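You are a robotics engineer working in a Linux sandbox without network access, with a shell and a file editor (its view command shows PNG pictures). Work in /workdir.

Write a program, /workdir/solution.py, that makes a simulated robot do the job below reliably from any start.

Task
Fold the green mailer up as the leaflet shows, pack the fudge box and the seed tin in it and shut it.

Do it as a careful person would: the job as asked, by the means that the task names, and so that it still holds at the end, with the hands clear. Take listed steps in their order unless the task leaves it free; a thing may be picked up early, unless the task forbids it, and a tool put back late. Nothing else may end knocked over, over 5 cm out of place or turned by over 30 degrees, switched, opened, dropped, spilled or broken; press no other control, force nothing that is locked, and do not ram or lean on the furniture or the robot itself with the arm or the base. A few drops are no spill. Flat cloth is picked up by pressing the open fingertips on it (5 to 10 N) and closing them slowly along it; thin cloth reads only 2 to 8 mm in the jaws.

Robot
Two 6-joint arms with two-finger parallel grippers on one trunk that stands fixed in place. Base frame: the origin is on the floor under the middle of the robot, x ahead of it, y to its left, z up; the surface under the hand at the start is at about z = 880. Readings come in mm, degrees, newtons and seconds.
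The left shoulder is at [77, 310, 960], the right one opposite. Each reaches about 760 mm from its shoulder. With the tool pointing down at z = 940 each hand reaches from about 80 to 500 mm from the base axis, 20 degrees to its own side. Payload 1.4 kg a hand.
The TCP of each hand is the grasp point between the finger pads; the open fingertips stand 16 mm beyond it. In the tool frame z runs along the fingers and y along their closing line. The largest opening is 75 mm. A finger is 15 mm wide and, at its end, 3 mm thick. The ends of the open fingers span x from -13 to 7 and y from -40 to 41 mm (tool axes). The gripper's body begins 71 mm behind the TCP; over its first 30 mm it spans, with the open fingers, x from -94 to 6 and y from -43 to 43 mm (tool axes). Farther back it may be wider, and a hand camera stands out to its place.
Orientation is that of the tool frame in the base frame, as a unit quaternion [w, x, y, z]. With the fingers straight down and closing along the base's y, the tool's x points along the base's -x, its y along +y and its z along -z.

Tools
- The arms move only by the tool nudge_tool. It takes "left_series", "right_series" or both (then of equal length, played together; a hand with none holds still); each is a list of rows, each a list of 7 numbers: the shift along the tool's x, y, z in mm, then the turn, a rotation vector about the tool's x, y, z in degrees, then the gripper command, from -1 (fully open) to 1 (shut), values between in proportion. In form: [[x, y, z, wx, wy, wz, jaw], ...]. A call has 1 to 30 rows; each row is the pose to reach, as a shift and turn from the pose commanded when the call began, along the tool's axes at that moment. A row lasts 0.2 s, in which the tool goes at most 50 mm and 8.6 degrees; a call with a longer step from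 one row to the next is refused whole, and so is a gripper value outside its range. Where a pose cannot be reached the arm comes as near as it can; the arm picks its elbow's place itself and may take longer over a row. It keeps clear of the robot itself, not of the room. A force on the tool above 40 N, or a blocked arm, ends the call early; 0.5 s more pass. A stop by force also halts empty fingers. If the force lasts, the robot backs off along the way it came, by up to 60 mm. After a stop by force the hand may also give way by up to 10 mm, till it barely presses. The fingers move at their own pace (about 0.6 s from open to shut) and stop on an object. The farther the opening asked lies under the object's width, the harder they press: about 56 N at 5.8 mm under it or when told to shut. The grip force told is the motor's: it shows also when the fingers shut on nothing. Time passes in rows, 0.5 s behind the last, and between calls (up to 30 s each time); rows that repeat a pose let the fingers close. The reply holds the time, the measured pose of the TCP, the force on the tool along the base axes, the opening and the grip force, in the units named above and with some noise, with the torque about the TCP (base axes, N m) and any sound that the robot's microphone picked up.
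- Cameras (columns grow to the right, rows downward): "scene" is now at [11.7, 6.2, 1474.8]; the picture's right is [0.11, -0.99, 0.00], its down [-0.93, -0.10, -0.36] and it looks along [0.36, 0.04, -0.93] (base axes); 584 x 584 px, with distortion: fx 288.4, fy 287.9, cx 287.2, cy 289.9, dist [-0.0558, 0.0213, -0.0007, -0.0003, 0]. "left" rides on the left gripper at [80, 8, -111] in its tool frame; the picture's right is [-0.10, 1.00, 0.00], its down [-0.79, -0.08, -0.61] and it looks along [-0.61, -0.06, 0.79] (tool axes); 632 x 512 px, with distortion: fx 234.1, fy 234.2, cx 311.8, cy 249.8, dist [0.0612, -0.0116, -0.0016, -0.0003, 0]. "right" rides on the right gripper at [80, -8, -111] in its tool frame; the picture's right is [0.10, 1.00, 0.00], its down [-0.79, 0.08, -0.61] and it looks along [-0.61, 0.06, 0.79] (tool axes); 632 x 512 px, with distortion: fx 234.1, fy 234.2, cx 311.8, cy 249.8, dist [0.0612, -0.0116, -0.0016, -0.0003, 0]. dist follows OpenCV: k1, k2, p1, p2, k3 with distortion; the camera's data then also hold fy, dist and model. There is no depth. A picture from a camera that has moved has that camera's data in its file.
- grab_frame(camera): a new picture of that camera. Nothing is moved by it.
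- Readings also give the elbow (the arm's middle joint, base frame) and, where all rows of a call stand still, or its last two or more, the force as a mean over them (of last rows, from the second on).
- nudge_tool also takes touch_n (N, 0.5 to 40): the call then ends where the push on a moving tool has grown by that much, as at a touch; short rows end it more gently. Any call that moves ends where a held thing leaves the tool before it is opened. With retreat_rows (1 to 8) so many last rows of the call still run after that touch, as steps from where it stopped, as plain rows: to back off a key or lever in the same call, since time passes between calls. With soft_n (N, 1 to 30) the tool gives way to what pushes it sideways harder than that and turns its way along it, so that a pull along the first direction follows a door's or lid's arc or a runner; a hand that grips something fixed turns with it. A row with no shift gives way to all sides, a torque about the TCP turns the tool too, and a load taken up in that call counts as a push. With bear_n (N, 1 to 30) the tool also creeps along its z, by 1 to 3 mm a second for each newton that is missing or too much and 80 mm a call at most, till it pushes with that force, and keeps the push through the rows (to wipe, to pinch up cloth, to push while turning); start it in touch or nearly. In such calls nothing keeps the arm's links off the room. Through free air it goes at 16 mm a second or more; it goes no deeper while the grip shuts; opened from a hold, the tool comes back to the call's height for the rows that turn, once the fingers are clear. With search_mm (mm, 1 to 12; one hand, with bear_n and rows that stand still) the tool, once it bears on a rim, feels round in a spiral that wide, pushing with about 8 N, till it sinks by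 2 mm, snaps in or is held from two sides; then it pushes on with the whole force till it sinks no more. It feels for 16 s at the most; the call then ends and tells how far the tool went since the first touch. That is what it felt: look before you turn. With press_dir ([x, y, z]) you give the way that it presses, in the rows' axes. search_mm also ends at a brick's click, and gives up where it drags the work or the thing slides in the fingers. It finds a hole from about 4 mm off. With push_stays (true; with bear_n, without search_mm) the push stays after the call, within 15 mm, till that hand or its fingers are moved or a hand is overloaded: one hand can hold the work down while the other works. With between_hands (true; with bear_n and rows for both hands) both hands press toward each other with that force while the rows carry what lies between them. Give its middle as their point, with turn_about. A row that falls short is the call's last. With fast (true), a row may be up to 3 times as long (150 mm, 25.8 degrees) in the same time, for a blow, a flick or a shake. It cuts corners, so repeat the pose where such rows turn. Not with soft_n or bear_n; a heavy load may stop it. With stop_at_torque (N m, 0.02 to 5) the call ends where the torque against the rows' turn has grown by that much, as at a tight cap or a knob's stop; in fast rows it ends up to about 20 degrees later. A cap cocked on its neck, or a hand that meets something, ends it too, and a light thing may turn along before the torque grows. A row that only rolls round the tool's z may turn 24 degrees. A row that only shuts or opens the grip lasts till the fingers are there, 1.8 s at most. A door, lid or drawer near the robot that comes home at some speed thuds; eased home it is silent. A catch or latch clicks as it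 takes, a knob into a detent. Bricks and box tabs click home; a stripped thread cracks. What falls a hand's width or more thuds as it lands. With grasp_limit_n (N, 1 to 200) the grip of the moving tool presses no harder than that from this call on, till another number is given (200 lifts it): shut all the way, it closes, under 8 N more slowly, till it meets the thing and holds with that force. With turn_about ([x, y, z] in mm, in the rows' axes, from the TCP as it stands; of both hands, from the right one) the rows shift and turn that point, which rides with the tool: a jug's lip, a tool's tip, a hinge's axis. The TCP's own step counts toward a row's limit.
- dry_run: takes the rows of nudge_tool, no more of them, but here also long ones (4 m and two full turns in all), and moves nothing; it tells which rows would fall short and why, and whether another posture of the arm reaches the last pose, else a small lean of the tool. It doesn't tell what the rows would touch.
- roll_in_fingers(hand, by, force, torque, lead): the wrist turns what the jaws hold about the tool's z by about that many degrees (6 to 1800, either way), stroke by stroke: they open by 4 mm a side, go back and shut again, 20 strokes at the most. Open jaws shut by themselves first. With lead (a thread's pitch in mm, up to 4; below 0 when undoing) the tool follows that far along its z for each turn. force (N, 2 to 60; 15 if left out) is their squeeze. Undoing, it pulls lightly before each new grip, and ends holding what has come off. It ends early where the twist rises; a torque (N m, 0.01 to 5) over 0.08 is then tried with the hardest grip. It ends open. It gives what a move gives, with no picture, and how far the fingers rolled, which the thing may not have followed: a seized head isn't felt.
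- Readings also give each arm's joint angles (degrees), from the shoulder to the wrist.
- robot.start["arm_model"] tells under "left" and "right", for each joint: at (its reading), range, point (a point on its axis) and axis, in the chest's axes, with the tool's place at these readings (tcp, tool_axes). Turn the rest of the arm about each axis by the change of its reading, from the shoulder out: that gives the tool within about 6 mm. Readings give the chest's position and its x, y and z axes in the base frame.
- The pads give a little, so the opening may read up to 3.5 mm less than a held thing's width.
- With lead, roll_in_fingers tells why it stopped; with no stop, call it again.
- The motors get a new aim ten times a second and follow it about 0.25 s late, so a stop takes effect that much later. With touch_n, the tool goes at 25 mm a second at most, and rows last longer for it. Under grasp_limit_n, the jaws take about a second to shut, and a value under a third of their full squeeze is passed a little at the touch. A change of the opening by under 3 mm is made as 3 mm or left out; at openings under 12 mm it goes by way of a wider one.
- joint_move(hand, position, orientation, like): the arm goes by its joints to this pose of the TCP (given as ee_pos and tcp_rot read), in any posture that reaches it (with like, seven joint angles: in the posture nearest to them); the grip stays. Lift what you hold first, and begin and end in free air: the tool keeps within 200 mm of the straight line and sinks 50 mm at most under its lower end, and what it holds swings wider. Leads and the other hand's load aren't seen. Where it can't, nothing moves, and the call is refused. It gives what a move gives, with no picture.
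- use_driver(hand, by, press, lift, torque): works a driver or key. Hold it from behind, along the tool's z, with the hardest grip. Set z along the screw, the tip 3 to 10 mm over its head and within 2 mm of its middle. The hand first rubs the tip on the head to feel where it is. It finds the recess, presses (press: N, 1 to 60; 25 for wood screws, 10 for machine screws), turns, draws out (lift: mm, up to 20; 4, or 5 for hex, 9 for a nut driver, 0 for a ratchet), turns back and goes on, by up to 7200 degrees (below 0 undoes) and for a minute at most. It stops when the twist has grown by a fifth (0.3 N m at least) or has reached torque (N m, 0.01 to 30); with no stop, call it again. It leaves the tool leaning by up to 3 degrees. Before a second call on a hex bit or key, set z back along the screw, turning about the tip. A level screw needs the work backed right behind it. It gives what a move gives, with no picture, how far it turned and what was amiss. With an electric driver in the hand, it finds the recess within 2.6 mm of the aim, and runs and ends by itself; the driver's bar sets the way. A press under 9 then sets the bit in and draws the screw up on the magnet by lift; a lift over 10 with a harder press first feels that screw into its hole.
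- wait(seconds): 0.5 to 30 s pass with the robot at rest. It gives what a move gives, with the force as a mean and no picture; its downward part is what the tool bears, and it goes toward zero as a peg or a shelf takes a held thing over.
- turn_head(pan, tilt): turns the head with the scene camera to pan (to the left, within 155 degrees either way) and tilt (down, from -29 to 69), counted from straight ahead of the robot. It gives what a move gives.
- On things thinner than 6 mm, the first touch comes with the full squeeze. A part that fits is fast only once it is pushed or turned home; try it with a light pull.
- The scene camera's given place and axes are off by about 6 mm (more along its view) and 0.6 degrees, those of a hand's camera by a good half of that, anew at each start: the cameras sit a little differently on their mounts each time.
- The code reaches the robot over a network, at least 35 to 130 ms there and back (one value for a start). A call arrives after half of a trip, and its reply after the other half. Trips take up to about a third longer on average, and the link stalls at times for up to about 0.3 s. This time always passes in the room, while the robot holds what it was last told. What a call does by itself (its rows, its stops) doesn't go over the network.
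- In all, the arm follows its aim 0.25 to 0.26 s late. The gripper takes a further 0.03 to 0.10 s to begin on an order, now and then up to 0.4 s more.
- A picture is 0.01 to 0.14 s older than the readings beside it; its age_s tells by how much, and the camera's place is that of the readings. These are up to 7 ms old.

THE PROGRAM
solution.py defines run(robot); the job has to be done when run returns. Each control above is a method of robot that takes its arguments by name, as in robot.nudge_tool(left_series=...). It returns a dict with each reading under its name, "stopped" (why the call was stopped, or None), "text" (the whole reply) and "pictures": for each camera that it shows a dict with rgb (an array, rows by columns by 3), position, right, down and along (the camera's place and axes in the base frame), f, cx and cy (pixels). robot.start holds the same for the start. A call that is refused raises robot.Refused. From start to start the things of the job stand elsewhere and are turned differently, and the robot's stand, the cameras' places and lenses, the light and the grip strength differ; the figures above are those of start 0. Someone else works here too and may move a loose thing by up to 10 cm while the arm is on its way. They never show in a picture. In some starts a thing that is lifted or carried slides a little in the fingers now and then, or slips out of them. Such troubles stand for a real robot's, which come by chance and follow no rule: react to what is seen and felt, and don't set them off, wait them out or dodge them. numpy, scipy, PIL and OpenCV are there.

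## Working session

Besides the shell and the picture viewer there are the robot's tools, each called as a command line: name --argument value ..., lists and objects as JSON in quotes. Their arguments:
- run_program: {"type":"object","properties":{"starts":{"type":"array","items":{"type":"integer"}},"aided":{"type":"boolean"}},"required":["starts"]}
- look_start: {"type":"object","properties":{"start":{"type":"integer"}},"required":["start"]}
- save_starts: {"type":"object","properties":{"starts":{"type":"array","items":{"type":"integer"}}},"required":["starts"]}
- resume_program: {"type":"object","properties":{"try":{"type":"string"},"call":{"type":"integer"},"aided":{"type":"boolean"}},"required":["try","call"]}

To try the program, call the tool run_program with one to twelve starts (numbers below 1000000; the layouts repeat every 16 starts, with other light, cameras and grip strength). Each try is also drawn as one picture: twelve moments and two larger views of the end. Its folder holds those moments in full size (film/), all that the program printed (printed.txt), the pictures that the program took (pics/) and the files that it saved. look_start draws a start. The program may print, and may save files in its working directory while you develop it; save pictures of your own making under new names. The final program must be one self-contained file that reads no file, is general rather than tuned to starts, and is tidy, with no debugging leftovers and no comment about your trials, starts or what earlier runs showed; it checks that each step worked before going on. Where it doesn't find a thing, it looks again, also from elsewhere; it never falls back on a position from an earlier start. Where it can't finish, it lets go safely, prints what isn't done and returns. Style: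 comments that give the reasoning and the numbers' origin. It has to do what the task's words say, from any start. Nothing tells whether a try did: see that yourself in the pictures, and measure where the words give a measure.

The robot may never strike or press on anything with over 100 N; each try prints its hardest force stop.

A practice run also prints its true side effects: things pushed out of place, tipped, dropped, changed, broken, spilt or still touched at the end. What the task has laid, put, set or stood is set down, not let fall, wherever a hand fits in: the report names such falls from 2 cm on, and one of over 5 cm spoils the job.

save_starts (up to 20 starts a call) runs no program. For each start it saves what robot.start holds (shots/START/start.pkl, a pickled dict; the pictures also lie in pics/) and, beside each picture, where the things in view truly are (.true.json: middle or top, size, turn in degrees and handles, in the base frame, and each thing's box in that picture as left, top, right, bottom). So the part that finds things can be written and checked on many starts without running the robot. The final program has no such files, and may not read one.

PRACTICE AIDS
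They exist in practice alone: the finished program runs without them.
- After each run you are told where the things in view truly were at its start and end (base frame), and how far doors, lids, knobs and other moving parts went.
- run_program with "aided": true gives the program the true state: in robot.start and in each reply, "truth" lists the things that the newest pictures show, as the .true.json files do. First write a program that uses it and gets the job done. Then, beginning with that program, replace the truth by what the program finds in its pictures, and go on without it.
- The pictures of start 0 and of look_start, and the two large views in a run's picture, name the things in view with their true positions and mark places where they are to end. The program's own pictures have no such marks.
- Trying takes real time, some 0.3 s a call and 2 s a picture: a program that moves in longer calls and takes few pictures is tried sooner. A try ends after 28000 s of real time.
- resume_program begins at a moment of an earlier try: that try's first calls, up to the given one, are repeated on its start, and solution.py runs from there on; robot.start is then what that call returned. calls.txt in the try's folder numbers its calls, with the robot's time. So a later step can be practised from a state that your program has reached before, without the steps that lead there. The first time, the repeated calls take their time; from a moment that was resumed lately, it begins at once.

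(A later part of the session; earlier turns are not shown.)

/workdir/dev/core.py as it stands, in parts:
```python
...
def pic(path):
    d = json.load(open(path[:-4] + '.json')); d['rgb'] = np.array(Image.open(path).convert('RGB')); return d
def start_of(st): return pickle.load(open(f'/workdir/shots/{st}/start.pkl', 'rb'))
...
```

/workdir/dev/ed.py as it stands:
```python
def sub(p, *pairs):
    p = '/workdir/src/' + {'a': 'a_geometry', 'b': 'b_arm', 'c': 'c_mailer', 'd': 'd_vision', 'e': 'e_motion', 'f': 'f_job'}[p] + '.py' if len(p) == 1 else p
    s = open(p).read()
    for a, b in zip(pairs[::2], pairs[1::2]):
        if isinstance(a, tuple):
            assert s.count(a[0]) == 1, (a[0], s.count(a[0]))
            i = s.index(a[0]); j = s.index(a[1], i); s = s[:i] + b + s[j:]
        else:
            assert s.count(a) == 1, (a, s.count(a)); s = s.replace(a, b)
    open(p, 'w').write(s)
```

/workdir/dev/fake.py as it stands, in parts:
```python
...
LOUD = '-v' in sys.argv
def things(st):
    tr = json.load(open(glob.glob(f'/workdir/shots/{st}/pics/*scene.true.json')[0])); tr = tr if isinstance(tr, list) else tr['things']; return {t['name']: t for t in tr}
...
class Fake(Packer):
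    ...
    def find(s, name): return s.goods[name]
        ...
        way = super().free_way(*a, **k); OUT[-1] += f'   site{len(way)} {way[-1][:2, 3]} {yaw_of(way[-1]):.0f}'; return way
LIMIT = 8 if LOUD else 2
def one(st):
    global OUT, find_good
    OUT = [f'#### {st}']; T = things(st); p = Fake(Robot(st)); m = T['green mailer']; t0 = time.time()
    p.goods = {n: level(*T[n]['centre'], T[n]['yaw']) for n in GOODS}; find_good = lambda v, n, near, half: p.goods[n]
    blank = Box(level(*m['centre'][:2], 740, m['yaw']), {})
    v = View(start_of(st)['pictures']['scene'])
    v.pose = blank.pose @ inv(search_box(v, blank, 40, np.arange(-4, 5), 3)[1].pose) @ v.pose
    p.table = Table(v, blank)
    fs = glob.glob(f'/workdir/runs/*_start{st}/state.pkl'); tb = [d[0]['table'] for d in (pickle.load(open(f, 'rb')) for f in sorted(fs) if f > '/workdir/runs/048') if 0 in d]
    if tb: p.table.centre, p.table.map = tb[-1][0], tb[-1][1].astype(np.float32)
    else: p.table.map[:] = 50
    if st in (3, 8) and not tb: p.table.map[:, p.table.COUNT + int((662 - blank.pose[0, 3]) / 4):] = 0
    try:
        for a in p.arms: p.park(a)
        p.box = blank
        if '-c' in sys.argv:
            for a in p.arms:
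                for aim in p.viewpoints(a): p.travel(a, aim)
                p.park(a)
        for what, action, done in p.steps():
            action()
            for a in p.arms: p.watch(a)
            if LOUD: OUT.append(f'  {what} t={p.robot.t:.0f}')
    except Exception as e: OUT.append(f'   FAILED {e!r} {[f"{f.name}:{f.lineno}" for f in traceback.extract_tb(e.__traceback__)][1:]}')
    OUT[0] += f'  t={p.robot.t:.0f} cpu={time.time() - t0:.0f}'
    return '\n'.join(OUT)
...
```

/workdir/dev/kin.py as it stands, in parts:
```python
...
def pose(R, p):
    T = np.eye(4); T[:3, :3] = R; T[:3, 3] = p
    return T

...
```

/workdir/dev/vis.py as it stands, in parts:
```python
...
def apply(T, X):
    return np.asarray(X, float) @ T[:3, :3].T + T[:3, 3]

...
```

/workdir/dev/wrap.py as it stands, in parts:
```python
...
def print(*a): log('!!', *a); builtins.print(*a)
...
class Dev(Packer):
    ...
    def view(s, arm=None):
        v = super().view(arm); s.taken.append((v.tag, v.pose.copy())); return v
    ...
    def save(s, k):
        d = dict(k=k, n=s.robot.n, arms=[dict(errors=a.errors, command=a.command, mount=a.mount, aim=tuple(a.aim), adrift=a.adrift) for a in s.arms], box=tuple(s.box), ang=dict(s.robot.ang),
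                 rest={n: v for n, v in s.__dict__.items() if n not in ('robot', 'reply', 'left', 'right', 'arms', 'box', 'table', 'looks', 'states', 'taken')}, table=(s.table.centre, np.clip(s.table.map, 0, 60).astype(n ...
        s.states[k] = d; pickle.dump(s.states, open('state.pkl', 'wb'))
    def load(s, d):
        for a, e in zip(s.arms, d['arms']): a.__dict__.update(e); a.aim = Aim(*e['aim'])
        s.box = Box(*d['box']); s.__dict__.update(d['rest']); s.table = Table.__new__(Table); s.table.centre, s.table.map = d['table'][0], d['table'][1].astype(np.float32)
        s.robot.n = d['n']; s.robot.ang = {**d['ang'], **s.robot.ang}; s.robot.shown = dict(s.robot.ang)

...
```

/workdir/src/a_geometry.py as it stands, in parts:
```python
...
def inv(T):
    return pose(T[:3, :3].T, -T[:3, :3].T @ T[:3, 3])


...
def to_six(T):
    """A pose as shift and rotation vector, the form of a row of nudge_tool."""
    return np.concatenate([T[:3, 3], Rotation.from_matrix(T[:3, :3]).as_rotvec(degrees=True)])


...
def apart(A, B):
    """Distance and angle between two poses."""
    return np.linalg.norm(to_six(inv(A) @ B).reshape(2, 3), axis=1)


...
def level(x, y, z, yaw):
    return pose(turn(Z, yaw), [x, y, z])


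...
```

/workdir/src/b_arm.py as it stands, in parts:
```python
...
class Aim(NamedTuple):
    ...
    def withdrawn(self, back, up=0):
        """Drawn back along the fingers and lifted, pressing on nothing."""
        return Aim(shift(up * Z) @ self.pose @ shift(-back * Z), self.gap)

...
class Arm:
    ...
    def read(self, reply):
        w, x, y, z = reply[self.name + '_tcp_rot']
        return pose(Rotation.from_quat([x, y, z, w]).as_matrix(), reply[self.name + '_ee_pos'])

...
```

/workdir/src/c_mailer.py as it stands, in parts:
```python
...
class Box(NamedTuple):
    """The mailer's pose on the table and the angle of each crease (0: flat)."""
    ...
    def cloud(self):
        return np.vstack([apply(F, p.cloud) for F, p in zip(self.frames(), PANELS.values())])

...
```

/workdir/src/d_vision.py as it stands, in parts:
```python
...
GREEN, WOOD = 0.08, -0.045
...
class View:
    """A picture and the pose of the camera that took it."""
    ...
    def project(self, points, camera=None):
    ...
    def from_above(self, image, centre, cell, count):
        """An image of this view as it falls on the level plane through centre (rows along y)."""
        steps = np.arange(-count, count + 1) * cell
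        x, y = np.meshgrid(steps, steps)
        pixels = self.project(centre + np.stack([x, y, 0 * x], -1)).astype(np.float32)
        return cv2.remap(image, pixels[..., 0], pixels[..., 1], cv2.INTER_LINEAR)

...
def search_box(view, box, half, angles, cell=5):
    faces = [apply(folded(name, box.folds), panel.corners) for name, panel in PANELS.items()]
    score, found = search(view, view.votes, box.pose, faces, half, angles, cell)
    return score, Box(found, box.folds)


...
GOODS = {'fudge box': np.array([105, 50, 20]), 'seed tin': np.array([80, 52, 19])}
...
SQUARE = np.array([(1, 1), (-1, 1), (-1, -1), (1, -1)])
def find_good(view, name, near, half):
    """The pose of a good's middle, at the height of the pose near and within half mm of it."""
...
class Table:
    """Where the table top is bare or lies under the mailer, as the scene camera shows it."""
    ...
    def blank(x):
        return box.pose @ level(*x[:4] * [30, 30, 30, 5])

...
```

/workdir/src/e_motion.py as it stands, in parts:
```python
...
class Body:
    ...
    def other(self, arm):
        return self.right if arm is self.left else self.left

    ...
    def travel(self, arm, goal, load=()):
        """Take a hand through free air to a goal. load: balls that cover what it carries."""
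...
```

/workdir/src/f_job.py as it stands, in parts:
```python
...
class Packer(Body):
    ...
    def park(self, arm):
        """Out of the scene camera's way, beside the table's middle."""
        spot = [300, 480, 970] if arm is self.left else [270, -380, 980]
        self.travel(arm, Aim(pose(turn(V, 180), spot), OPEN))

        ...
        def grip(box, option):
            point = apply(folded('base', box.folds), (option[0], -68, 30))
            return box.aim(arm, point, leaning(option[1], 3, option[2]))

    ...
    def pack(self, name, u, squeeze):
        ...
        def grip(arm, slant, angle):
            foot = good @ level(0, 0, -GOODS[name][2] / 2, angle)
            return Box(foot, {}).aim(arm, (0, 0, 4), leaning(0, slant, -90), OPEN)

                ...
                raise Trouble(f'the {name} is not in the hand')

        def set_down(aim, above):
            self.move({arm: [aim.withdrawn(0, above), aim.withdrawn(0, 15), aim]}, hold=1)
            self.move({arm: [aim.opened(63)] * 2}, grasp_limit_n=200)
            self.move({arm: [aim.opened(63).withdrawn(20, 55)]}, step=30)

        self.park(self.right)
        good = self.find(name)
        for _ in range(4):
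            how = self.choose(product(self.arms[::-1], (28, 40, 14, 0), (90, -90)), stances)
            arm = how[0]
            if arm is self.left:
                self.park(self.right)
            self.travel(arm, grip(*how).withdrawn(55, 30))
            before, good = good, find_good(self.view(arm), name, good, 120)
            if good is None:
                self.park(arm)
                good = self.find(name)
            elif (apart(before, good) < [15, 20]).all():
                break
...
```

```bash
cd /workdir/dev; export OMP_NUM_THREADS=1 OPENBLAS_NUM_THREADS=1; cat > e_.py <<'E'
from ed import sub
sub('d',
("        red, green, blue = np.moveaxis(self.rgb, 2, 0)\n", "        self.votes = "),
"""        red, green, _ = np.moveaxis(self.rgb, 2, 0)
        self.green = gaussian_filter((green - red) / (green + red + 20), 0.6)
""",
"    def mask(self, box):\n",
'''    def goods(self, spot):
        """Masks of the goods. Comparing with the wood round a spot on the table takes out light
        and colour cast. The cream carton is 1.7 times as bluish as the wood and as bright; the
        grey board is bluer and darker. The tin has twice the wood's yellow, also under glare."""
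        around = self.from_above(self.rgb, spot, 8, 30)
        wood = np.median(around[self.from_above(self.green, spot, 8, 30) < WOOD], axis=0)
        red, _, blue = np.moveaxis((self.rgb + 1) / wood, 2, 0)
        yellow = (self.rgb[..., 1] - self.rgb[..., 2]) / (wood[1] - wood[2])
        return {'fudge box': (blue > 1.4 * red) & (red > 0.42 * blue / red),
                'seed tin': (yellow > 1.45) & (self.green < 0.03)}

    def mask(self, box):
''',
("def search(view, votes, start, faces, half, angles, cell):", "        scores = cv2.matchTemplate"),
'''def search(view, votes, start, faces, half, angles, cell, unsure=()):
    """Slide a thing from the pose start by up to half mm and turn it by each angle, for the best
    match of its faces with the votes (1 on it, -1 beside it, either on its unsure faces).
    Returns score and pose."""
    def silhouette(faces):
        shape = np.zeros((2 * size + 1,) * 2, np.uint8)
        for face in faces:
            rays = apply(trial, face) - eye
            cast = eye + rays * (centre[2] - eye[2]) / rays[:, 2:] - centre
            cv2.fillPoly(shape, [np.round((cast[:, :2] / cell + size) * 8).astype(np.int32)], 1,
                         shift=3)
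        return shape.astype(np.float32)

    eye, centre = view.pose[:3, 3], start[:3, 3]
    size, extra = int(1.2 * np.abs(np.vstack(faces)).max() / cell) + 12, int(half / cell)
    seen = view.from_above(votes, centre, cell, size + extra)
    best = (-1, start)
    for angle in angles:
        trial = start @ level(0, 0, 0, angle)
        shape = silhouette(faces)
        whole = np.maximum(shape, silhouette(unsure))
        template = shape + whole - cv2.dilate(whole, np.ones((11, 11)))
''',
"    own = view.goods[name].astype(np.uint8)\n", "    own = view.goods(near[:3, 3])[name].astype(np.uint8)\n",
("    faces = [np.insert(SQUARE, axis, end, axis=1)", "    return found if score"),
'''    # The side faces may lie in deep shade, so only the top is counted on.
    *sides, top = [np.insert(SQUARE, axis, end, axis=1) * GOODS[name] / 2
                   for axis in range(3) for end in (-1, 1)]
    rough = search(view, votes, near, [top], half, np.arange(-90, 90, 10), 4, sides)[1]
    score, found = search(view, votes, rough, [top], 9, np.arange(-9, 10, 1.5), 1.5, sides)
''',
"        bare = view.from_above(view.wood | view.mask(box), self.centre, self.CELL, self.COUNT)\n",
"        bare = view.from_above(view.wood(self.centre) | view.mask(box), self.centre, self.CELL,\n                               self.COUNT)\n",
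"    def mask(self, box):\n",
'''    def wood(self, spot):
        return (self.green < WOOD) & ~np.any(list(self.goods(spot).values()), axis=0)

    def mask(self, box):
''')
sub('f', "map_coordinates(view.wood, [rows", "map_coordinates(view.wood(good[:3, 3]), [rows")
E
python3 e_.py; cat > p6.py <<'E'
exec(open('core.py').read())
np.set_printoptions(precision=1)
C=pickle.load(open('gcases2.pkl','rb'))
_s=search
def search(*a):
    global SC; r=_s(*a); SC=r[0]; return r
out=[]
for lab,f,P,T,name in sorted(C,key=lambda c:(c[4],c[0])):
    v=View(pic(f)); v.pose=P
    if 'hand' in lab: g=find_good(v,name,T@level(3,3,0,2),120)
    elif 'in' in lab: g=find_good(v,name,T@level(23,-13,0,2),60)
    else: g=find_good(v,name,level(430,-50,T[2,3],0),380)
    if g is None: out.append(f'{name[:4]} {lab:8} NONE {SC:.2f}'); continue
    e=to_six(inv(T)@g); e[5]=(e[5]+90)%180-90; toward=np.sign(apply(inv(T),v.pose[:3,3])[0])
    out.append(f'{name[:4]} {lab:8} {SC:.2f} {e[[0,1,5]]*[toward,toward,1]}')
for i in range(0,len(out),3): print(*[o.ljust(42) for o in out[i:i+3]])
E
python3 p6.py
```

```text
fudg hand16   0.97 [-0.3 -0.7  0.5]        fudg hand17   0.95 [-4.  -0.2 -1. ]        fudg hand18   0.94 [2.3 1.1 0.5]          
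fudg hand22   0.95 [-0.6  0.5  0.5]        fudg hand26   0.95 [-2.8  1.1 -1. ]        fudg hand27   0.95 [3.2 1.9 0.5]          
fudg hand29   0.94 [-0.9  0.6 -1. ]        fudg hand30   0.94 [-2.7 -2.   0.5]        fudg hand31   0.94 [1.3 0.3 0.5]          
fudg in16     0.92 [-0.5 -0.5  0.5]        fudg in17     0.90 [-1.6  1.7 -1. ]        fudg in18     0.93 [ 1.  -0.5  0.5]       
fudg in22     0.87 [-0.5 -0.5 -1. ]        fudg in26     0.93 [-1.5 -0.   0.5]        fudg in27     0.86 [ 2. -1. -1.]          
fudg in29     0.87 [-1.5  2.5  0.5]        fudg in30     0.87 [-0.7 -0.9 -1. ]        fudg in31     0.90 [ 0.5  0.5 -2.5]       
fudg scene16  0.86 [-5.7 -3.1  1.5]        fudg scene17  0.93 [-4.9 -0.4  0. ]        fudg scene18  0.86 [-1.1  0.   0.5]       
fudg scene22  0.90 [-7.  -3.4 -1.5]        fudg scene26  0.93 [-2.9  2.  -0.5]        fudg scene27  0.65 [-1.3  8.8 -2.5]       
fudg scene29  0.93 [-2.7  3.4 -1.5]        fudg scene30  0.95 [-0.   1.6 -1. ]        fudg scene31  0.75 [-8.1 17.2  0. ]       
fudg shot0    0.91 [-1.8  3.1  0. ]        fudg shot1    0.93 [2.3 2.  0. ]           fudg shot10   0.94 [ 0.8  3.7 -0.5]       
fudg shot11   0.78 [ 3.8 13.7  6. ]        fudg shot12   0.94 [ 1.5 -3.8 -0.5]        fudg shot13   NONE 0.37                   
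fudg shot14   0.94 [-1.1 -1.7 -1. ]        fudg shot15   0.69 [ 1.9  1.6 16.5]        fudg shot2    0.85 [ 1.9 -3.   2. ]       
fudg shot3    0.93 [0.7 0.2 0. ]           fudg shot4    0.92 [-3.6 -0.6 -1. ]        fudg shot5    0.91 [ 5.2 -3.5 -1.5]       
fudg shot6    0.91 [-3.8  1.5 -1. ]        fudg shot7    0.93 [ 5.7  1.3 -2.5]        fudg shot8    0.94 [ 0.3 -1.1  0.5]       
fudg shot9    0.92 [-5.  -3.4  0.5]        seed hand16   0.82 [13.8  0.9 -1. ]        seed hand18   0.90 [ 4.6  1.8 -1. ]       
seed hand26   0.93 [1.5 1.1 0.5]           seed hand29   0.89 [0.1 0.6 0.5]           seed in16     0.93 [-1.9  0.3 -2.5]       
seed in18     0.91 [-0.5  1.   0.5]        seed in26     0.90 [-2.2  0.6 -1. ]        seed in29     0.92 [-0.5  1.   0.5]       
seed scene16  0.93 [-0.9 -1.1  1.5]        seed scene17  0.94 [-1.4  1.5  0. ]        seed scene18  0.93 [1.5 0.4 0.5]          
seed scene22  0.94 [-4. -0.  3.]           seed scene26  0.93 [-1.7  2.1  1. ]        seed scene27  0.94 [-2.6  5.1  0.5]       
seed scene29  0.92 [ 1.6  3.8 -2. ]        seed scene30  0.94 [ 1.6  0.2 -2.5]        seed scene31  0.94 [-1.5  2.8  0.5]       
seed shot0    0.93 [-1.2  4.4  0. ]        seed shot1    0.92 [4.7 3.5 0. ]           seed shot10   0.90 [3.7 3.3 1. ]          
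seed shot11   0.93 [ 2.2  7.3 -1. ]        seed shot12   0.93 [ 1.1 -2.8  1. ]        seed shot13   0.89 [ 1.6 -5.8  1. ]       
seed shot14   0.93 [ 0.6 -4.7 -2.5]        seed shot15   0.95 [2.8 0.8 0.5]           seed shot2    0.89 [ 5.7 -0.6  0.5]       
seed shot3    0.91 [3.1 0.9 0. ]           seed shot4    0.95 [-1.1 -1.8  0. ]        seed shot5    0.79 [ 6.4 -2.3  0. ]       
seed shot6    0.90 [ 0.3  2.5 -1. ]        seed shot7    0.81 [9.2 0.2 3. ]           seed shot8    0.94 [ 1.9 -2.1  0.5]       
seed shot9    0.94 [-1.8 -4.7 -1. ]       
```

```bash
cd /workdir/dev; export OMP_NUM_THREADS=1 OPENBLAS_NUM_THREADS=1; cat > p7.py <<'E'
exec(open('core.py').read())
C=pickle.load(open('gcases2.pkl','rb')); tiles=[]
want=[('scene27','f'),('scene31','f'),('shot11','f'),('shot15','f'),('hand22','f'),('hand16','s'),('hand18','s'),('shot7','s')]
for lab,k in want:
    _,f,P,T,name=[c for c in C if c[0]==lab and c[4][0]==k][0]
    v=View(pic(f)); v.pose=P; G=v.goods(T[:3,3]); c=v.project(T[:3,3]).astype(int); h=70 if 'hand' in lab else 35
    m=np.zeros_like(v.rgb); m[...,2]=G['fudge box']*255; m[...,0]=G['seed tin']*255
    around=v.from_above(v.rgb,T[:3,3],8,30); w=np.median(around[v.from_above(v.green,T[:3,3],8,30)<WOOD],0); r=(v.rgb+1)/w
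    cr=lambda im: cv2.resize(np.pad(im,((100,100),(100,100),(0,0)))[c[1]+100-h:c[1]+100+h,c[0]+100-h:c[0]+100+h],(210,210),interpolation=cv2.INTER_NEAREST)
    g=lambda x: np.dstack([np.clip(x,0,255)]*3)
    tiles.append(np.vstack([cr(v.rgb),cr(m),cr(g(r[...,0]*150)),cr(g((r[...,2]/r[...,0]-1)*170))]).astype(np.uint8))
Image.fromarray(np.hstack(tiles)).save('/tmp/v.png')
E
python3 p7.py
```

```text
(no output)
```

View /tmp/v.png

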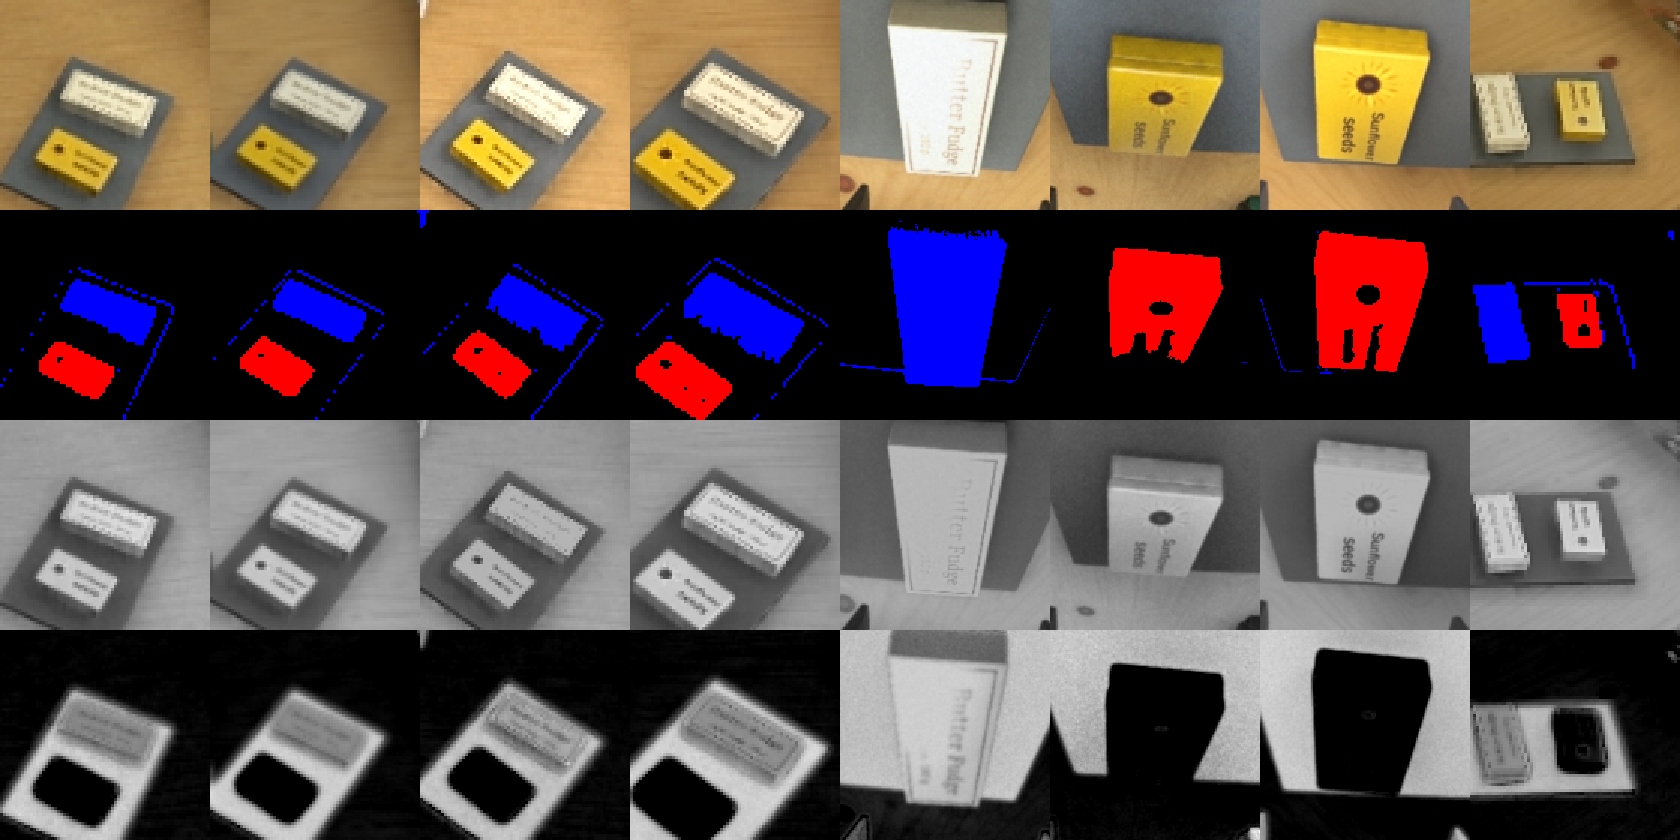

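```bash
cd /workdir/dev; export OMP_NUM_THREADS=1 OPENBLAS_NUM_THREADS=1; cat > e_.py <<'E'
from ed import sub
sub('d',
("        \"\"\"Masks of the goods.", "        around = "),
'''        """Masks of the goods. Comparing with the wood round a spot on the table takes out light
        and colour cast. The cream carton is 1.7 times as bluish as the wood and as bright; the
        grey board is bluer and darker. The tin is half as bluish or, under glare, twice as
        yellow."""
''',
"(yellow > 1.45) & (self.green < 0.03)}", "((blue < 0.72 * red) | (yellow > 1.45)) & (self.green < 0.03)}",
("    own = view.goods(near", "    # The side faces may lie"),
'''    # The blurred rim of the board has the carton's colour, and the print on the lids, which is
    # some 4 mm wide, has not. Wipe out the one and fill in the other.
    own = view.goods(near[:3, 3])[name].astype(np.uint8)
    own = cv2.morphologyEx(own, cv2.MORPH_OPEN, np.ones((3, 3)))
    blot = int(6 * view.focal[0] / np.linalg.norm(near[:3, 3] - view.pose[:3, 3])) // 2 * 2 + 3
    votes = 2.0 * cv2.morphologyEx(own, cv2.MORPH_CLOSE, np.ones((blot, blot))) - 1
''',
"    seen = view.from_above(votes, centre, cell, size + extra)", "    seen = view.from_above(votes.astype(np.float32), centre, cell, size + extra)")
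E
python3 e_.py; python3 p6.py
```

```text
fudg hand16   0.97 [-0.3 -0.7  0.5]        fudg hand17   0.97 [-4.  -0.2 -1. ]        fudg hand18   0.94 [2.3 1.1 0.5]          
fudg hand22   0.96 [-2.   0.9  0.5]        fudg hand26   0.96 [-2.8  1.1 -1. ]        fudg hand27   0.96 [3.2 1.9 0.5]          
fudg hand29   0.95 [-0.9  0.6 -1. ]        fudg hand30   0.96 [-1.3 -0.9 -1. ]        fudg hand31   0.94 [2.5 1.3 0.5]          
fudg in16     0.92 [-0.5 -0.5  0.5]        fudg in17     0.89 [-1.6  1.7 -1. ]        fudg in18     0.85 [ 1.  -0.5  2. ]       
fudg in22     0.87 [-0.5 -0.5 -1. ]        fudg in26     0.91 [-3. -0. -1.]           fudg in27     0.85 [ 0.5 -1.  -2.5]       
fudg in29     0.86 [-2.5  2.5  0.5]        fudg in30     0.87 [-0.7 -0.9 -1. ]        fudg in31     0.89 [ 0.5  0.5 -2.5]       
fudg scene16  0.95 [-3.2 -2.3  0.5]        fudg scene17  0.94 [-4.9 -0.4  0. ]        fudg scene18  0.95 [-0.2  0.5  0.5]       
fudg scene22  0.94 [-7.  -3.4  0.5]        fudg scene26  0.95 [-2.9  2.  -0.5]        fudg scene27  0.92 [-1.3  7.   1. ]       
fudg scene29  0.95 [-1.2  3.  -1.5]        fudg scene30  0.95 [ 0.1  2.1 -1. ]        fudg scene31  0.94 [-2.4  3.8  0.5]       
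fudg shot0    0.95 [-0.3  3.  -1. ]        fudg shot1    0.94 [2.3 2.  0. ]           fudg shot10   0.94 [ 0.8  3.7 -0.5]       
fudg shot11   0.93 [ 3.5 11.6  0.5]        fudg shot12   0.94 [ 1.5 -3.8  1. ]        fudg shot13   NONE 0.39                   
fudg shot14   0.95 [-1.1 -1.7 -1. ]        fudg shot15   0.95 [ 2.9  3.6 -1. ]        fudg shot2    0.95 [ 3.3 -3.4  0.5]       
fudg shot3    0.95 [0.7 0.2 0. ]           fudg shot4    0.95 [-3.6 -0.6  0.5]        fudg shot5    0.90 [ 5.2 -3.5  1.5]       
fudg shot6    0.93 [-3.8  1.5 -1. ]        fudg shot7    0.94 [ 5.7  1.3 -2.5]        fudg shot8    0.95 [ 0.3 -1.1  0.5]       
fudg shot9    0.94 [-5.  -3.4  1. ]        seed hand16   0.84 [16.8  1.  -1. ]        seed hand18   0.92 [ 4.6  1.8 -1. ]       
seed hand26   0.95 [1.  0.9 0.5]           seed hand29   0.93 [1.1 0.4 0.5]           seed in16     0.84 [-1.9  0.3 -2.5]       
seed in18     0.83 [-0.5  1.   5. ]        seed in26     0.85 [-2.2 -0.9  0.5]        seed in29     0.81 [-1.5  1.   5. ]       
seed scene16  0.94 [ 0.1 -1.   1.5]        seed scene17  0.94 [-1.4  1.5  0. ]        seed scene18  0.94 [1.5 0.4 0.5]          
seed scene22  0.94 [-4. -0.  3.]           seed scene26  0.94 [-1.3  0.6 -2. ]        seed scene27  0.93 [-1.6  4.   3.5]       
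seed scene29  0.94 [ 2.9  2.6 -2. ]        seed scene30  0.94 [ 1.7  0.7 -2.5]        seed scene31  0.94 [-2.5  1.7  1.5]       
seed shot0    0.94 [-1.2  4.4  0. ]        seed shot1    0.94 [ 5.5  3.  -3. ]        seed shot10   0.93 [3.5 2.2 2.5]          
seed shot11   0.93 [ 2.5  7.7 -1. ]        seed shot12   0.94 [ 0.7 -1.9  1. ]        seed shot13   0.94 [ 2.9 -7.  -2. ]       
seed shot14   0.94 [ 1.3 -6.4 -1. ]        seed shot15   0.95 [ 2.5  1.1 -1. ]        seed shot2    0.91 [ 5.7 -0.6  0.5]       
seed shot3    0.93 [ 3.   2.  -0.5]        seed shot4    0.95 [ 0.5 -1.7  1.5]        seed shot5    0.87 [ 9.3 -2.2  0. ]       
seed shot6    0.93 [ 1.7  1.8 -1. ]        seed shot7    0.88 [ 9.9 -1.4  0.5]        seed shot8    0.94 [ 1.9 -2.1 -2.5]       
seed shot9    0.95 [-0.5 -3.9 -1. ]       
```

```bash
cd /workdir/dev; export OMP_NUM_THREADS=1 OPENBLAS_NUM_THREADS=1; cat > /tmp/t.py <<'E'
exec(open('core.py').read())
np.set_printoptions(precision=2)
C=pickle.load(open('gcases2.pkl','rb')); tiles=[]
for lab in ('hand16','hand18','shot7','shot5'):
    _,f,P,T,name=[c for c in C if c[0]==lab and c[4][0]=='s'][0]
    v=View(pic(f)); v.pose=P
    around=v.from_above(v.rgb,T[:3,3],8,30); w=np.median(around[v.from_above(v.green,T[:3,3],8,30)<WOOD],0)
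    toward=np.sign(apply(inv(T),v.pose[:3,3])[0]); print(lab,w)
    for x in range(-52,50,8):
        p=v.project(apply(T,[(x*toward,y,9.5) for y in (-20,-18,18,20)])); c=np.array([map_coordinates(v.rgb[...,k],p.T[::-1],order=1) for k in range(3)]).mean(1); r=c/w
        print(x,c.astype(int),f'B/R {r[2]/r[0]:.2f} yel {(c[1]-c[2])/(w[1]-w[2]):.2f} G/R {r[1]/r[0]:.2f} R {r[0]:.2f}')
E
python3 /tmp/t.py
```

```text
hand16 [186.77 152.54  96.14]
-52 [159 125  77] B/R 0.94 yel 0.85 G/R 0.96 R 0.85
-44 [158 125  75] B/R 0.93 yel 0.87 G/R 0.96 R 0.85
-36 [182 153  79] B/R 0.84 yel 1.31 G/R 1.03 R 0.98
-28 [182 150  66] B/R 0.71 yel 1.49 G/R 1.01 R 0.97
-20 [184 152  60] B/R 0.64 yel 1.62 G/R 1.01 R 0.99
-12 [187 154  54] B/R 0.57 yel 1.77 G/R 1.01 R 1.01
-4 [193 160  50] B/R 0.50 yel 1.95 G/R 1.01 R 1.04
4 [200 165  45] B/R 0.44 yel 2.12 G/R 1.01 R 1.07
12 [208 171  40] B/R 0.38 yel 2.31 G/R 1.01 R 1.11
20 [218 179  37] B/R 0.33 yel 2.53 G/R 1.01 R 1.17
28 [225 186  34] B/R 0.29 yel 2.70 G/R 1.01 R 1.21
36 [233 194  31] B/R 0.26 yel 2.90 G/R 1.02 R 1.25
44 [171 139  21] B/R 0.24 yel 2.10 G/R 1.00 R 0.92
hand18 [209.46 161.95  96.55]
-52 [182 138  81] B/R 0.97 yel 0.86 G/R 0.98 R 0.87
-44 [165 129  84] B/R 1.11 yel 0.69 G/R 1.01 R 0.79
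-36 [220 184  85] B/R 0.84 yel 1.51 G/R 1.08 R 1.05
-28 [229 185  57] B/R 0.55 yel 1.95 G/R 1.05 R 1.09
-20 [231 186  55] B/R 0.52 yel 2.00 G/R 1.04 R 1.10
-12 [234 189  52] B/R 0.49 yel 2.09 G/R 1.04 R 1.12
-4 [241 195  49] B/R 0.45 yel 2.22 G/R 1.05 R 1.15
4 [247 201  48] B/R 0.42 yel 2.34 G/R 1.05 R 1.18
12 [251 207  47] B/R 0.41 yel 2.45 G/R 1.07 R 1.20
20 [254 214  51] B/R 0.44 yel 2.49 G/R 1.09 R 1.21
28 [254 218  56] B/R 0.48 yel 2.49 G/R 1.11 R 1.22
36 [254 222  59] B/R 0.51 yel 2.49 G/R 1.13 R 1.22
44 [223 175  27] B/R 0.27 yel 2.25 G/R 1.01 R 1.07
shot7 [160.98 124.96  69.92]
-52 [148 126  87] B/R 1.35 yel 0.71 G/R 1.09 R 0.92
-44 [101  93  71] B/R 1.63 yel 0.41 G/R 1.20 R 0.63
-36 [152 139  85] B/R 1.29 yel 0.98 G/R 1.17 R 0.95
-28 [214 187  93] B/R 1.00 yel 1.72 G/R 1.13 R 1.33
-20 [216 185  83] B/R 0.89 yel 1.85 G/R 1.11 R 1.34
-12 [219 188  87] B/R 0.92 yel 1.83 G/R 1.11 R 1.36
-4 [218 189  90] B/R 0.96 yel 1.78 G/R 1.12 R 1.36
4 [218 188  92] B/R 0.97 yel 1.76 G/R 1.12 R 1.35
12 [218 190  94] B/R 1.00 yel 1.75 G/R 1.13 R 1.35
20 [219 192  98] B/R 1.04 yel 1.71 G/R 1.13 R 1.36
28 [220 192 101] B/R 1.06 yel 1.66 G/R 1.13 R 1.37
36 [221 195 103] B/R 1.08 yel 1.66 G/R 1.13 R 1.38
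44 [176 145  55] B/R 0.72 yel 1.64 G/R 1.07 R 1.10
shot5 [165.32 127.96  77.31]
-52 [133 110  82] B/R 1.32 yel 0.56 G/R 1.07 R 0.81
-44 [85 82 78] B/R 1.98 yel 0.07 G/R 1.25 R 0.52
-36 [98 89 65] B/R 1.43 yel 0.47 G/R 1.17 R 0.59
-28 [192 161  71] B/R 0.79 yel 1.79 G/R 1.09 R 1.16
-20 [197 160  52] B/R 0.56 yel 2.14 G/R 1.05 R 1.20
-12 [198 161  54] B/R 0.58 yel 2.12 G/R 1.05 R 1.20
-4 [197 161  55] B/R 0.60 yel 2.10 G/R 1.06 R 1.19
4 [195 159  55] B/R 0.60 yel 2.06 G/R 1.05 R 1.18
12 [194 158  56] B/R 0.62 yel 2.02 G/R 1.06 R 1.18
20 [194 158  56] B/R 0.62 yel 2.02 G/R 1.05 R 1.17
28 [193 156  55] B/R 0.61 yel 2.00 G/R 1.05 R 1.17
36 [192 156  55] B/R 0.62 yel 1.99 G/R 1.05 R 1.17
44 [165 136  60] B/R 0.77 yel 1.52 G/R 1.06 R 1.00
```

```bash
cd /workdir/dev; export OMP_NUM_THREADS=1 OPENBLAS_NUM_THREADS=1; cat > e_.py <<'E'
from ed import sub
sub('d',
("        \"\"\"Masks of the goods.", "    def wood(self"),
'''        """Masks of the goods. Comparing with the wood round a spot on the table takes out light
        and colour cast. The cream carton is 1.7 times as bluish as the wood and as bright; the
        grey board is bluer and darker. The tin is yellower and, but for glare, less bluish."""
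        around = self.from_above(self.rgb, spot, 8, 30)
        wood = np.median(around[self.from_above(self.green, spot, 8, 30) < WOOD], axis=0)
        red, _, blue = np.moveaxis((self.rgb + 1) / wood, 2, 0)
        bluish, yellow = blue / red, (self.rgb[..., 1] - self.rgb[..., 2]) / (wood[1] - wood[2])
        # The blurred rim of the board has the carton's colour too, but it is thin.
        return {'fudge box': binary_opening((bluish > 1.4) & (red > 0.42 * bluish), np.ones((3, 3))),
                'seed tin': (yellow > 1.45 * bluish) & (self.green < 0.03)}

''',
("    # The blurred rim of the board has the carton's colour, and", "    blot = "),
'''    own = view.goods(near[:3, 3])[name].astype(np.uint8)
    # The print on the lids is some 4 mm wide; fill it in.
''')
sub('a', 'import gaussian_filter', 'import binary_opening, gaussian_filter')
E
python3 e_.py; python3 p6.py | grep seed
```

```text
fudg shot9    0.94 [-5.  -3.4  1. ]        seed hand16   0.88 [ 5.9 -0.   0.5]        seed hand18   0.91 [ 4.6  1.8 -1. ]       
seed hand26   0.95 [0.  0.6 0.5]           seed hand29   0.94 [0.1 0.6 0.5]           seed in16     0.83 [-1.9  0.3 -2.5]       
seed in18     0.85 [-2.   1.   0.5]        seed in26     0.85 [-2.2 -0.9  0.5]        seed in29     0.80 [-1.5  1.   5. ]       
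seed scene16  0.93 [ 0.1 -1.   1.5]        seed scene17  0.94 [-0.   1.8 -1.5]        seed scene18  0.93 [ 1.5  0.4 -1. ]       
seed scene22  0.94 [-4. -0.  3.]           seed scene26  0.94 [ 0.6 -0.3 -2. ]        seed scene27  0.93 [-1.6  4.  -2.5]       
seed scene29  0.94 [ 2.9  2.6 -2. ]        seed scene30  0.94 [ 1.4 -0.8  0.5]        seed scene31  0.94 [-2.5  1.7 -1. ]       
seed shot0    0.94 [-1.2  4.4  0. ]        seed shot1    0.94 [6.3 4.2 0. ]           seed shot10   0.93 [3.5 2.2 2.5]          
seed shot11   0.94 [ 2.5  7.7 -1. ]        seed shot12   0.93 [ 2.  -2.4  1. ]        seed shot13   0.93 [ 2.9 -7.  -2. ]       
seed shot14   0.94 [ 1.3 -6.4  0.5]        seed shot15   0.95 [ 2.1  0.7 -1. ]        seed shot2    0.92 [ 5.7 -0.6  0.5]       
seed shot3    0.93 [3.5 1.8 0. ]           seed shot4    0.95 [ 0.5 -1.7  1.5]        seed shot5    0.87 [ 8.5 -2.7  0. ]       
seed shot6    0.93 [ 1.7  1.8 -1. ]        seed shot7    0.83 [ 9.6 -2.9  0.5]        seed shot8    0.94 [ 1.9 -2.1 -4. ]       
seed shot9    0.95 [-0.5 -3.9 -1. ]       
```

```bash
cd /workdir/dev; export OMP_NUM_THREADS=1 OPENBLAS_NUM_THREADS=1; cat > e_.py <<'E'
from ed import sub
sub('f', """                good = self.find(name)
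            elif (apart(before, good) < [15, 20]).all():
                break
""", """                good = self.find(name)
                self.travel(arm, grip(*how).withdrawn(55, 30))
            if (apart(before, good) < [15, 20]).all():
                break
""")
sub('fake.py', ("    v = View(start_of(st)['pictures']['scene'])", "    try:\n        for a in p.arms: p.park(a)"),
"    p.table = table_of(st, blank)\n",
"LIMIT = 8 if LOUD", '''def table_of(st, blank):
    ds = [d for d in sorted(glob.glob('/workdir/runs/*_start*')) if int(d.split('start')[1]) % 16 == st and d > '/workdir/runs/048' and os.path.exists(d + '/state.pkl') and 0 in pickle.load(open(d + '/state.pkl', 'rb')) and len(glob.glob(d + '/pics/00[1-9]_scene.png'))]
    v = View(pic(glob.glob(ds[-1] + '/pics/00[1-9]_scene.png')[0]) if ds else start_of(st)['pictures']['scene'])
    v.pose = blank.pose @ inv(search_box(v, blank, 40, np.arange(-4, 5), 3)[1].pose) @ v.pose
    t = Table(v, blank)
    if not ds: OUT[0] += ' (no parked picture)'
    return t
LIMIT = 8 if LOUD''')
E
python3 e_.py; cat > /tmp/t.py <<'E'
import sys; sys.argv=sys.argv[:1]
exec(open('fake.py').read().split("LIMIT = 8")[0])
tiles=[]
for st in range(16):
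    OUT=['']; m=things(st)['green mailer']; blank=Box(level(*m['centre'][:2],740,m['yaw']),{}); t=table_of(st,blank); c,m=t.centre,t.map
    im=np.dstack([np.clip(m*8,0,255)]*3).astype(np.uint8); im[m==0]=(120,0,0)
    im=cv2.resize(im,None,fx=2,fy=2,interpolation=cv2.INTER_NEAREST)
    def px(p): return (((p-c)[:,:2]/4+180)*2+1).astype(int)
    for p in px(blank.cloud()): im[p[1],p[0]]=(0,200,0)
    for p in px(Box(level(360,130,740,-90),{}).cloud()): im[p[1],p[0]]=(0,0,255)
    im=np.pad(im,((200,200),(200,200),(0,0))); o=px(np.array([[450,130,0]]))[0]+200; im=im[o[1]-220:o[1]+220,o[0]-160:o[0]+170]
    im=np.ascontiguousarray(im.transpose(1,0,2)[::-1,::-1]); cv2.putText(im,str(st)+OUT[0],(5,25),0,.7,(255,0,255),2); tiles.append(im)
Image.fromarray(np.vstack([np.hstack(tiles[i:i+4]) for i in range(0,16,4)])).save('/tmp/v.png')
E
python3 /tmp/t.py
```

```text
(no output)
```

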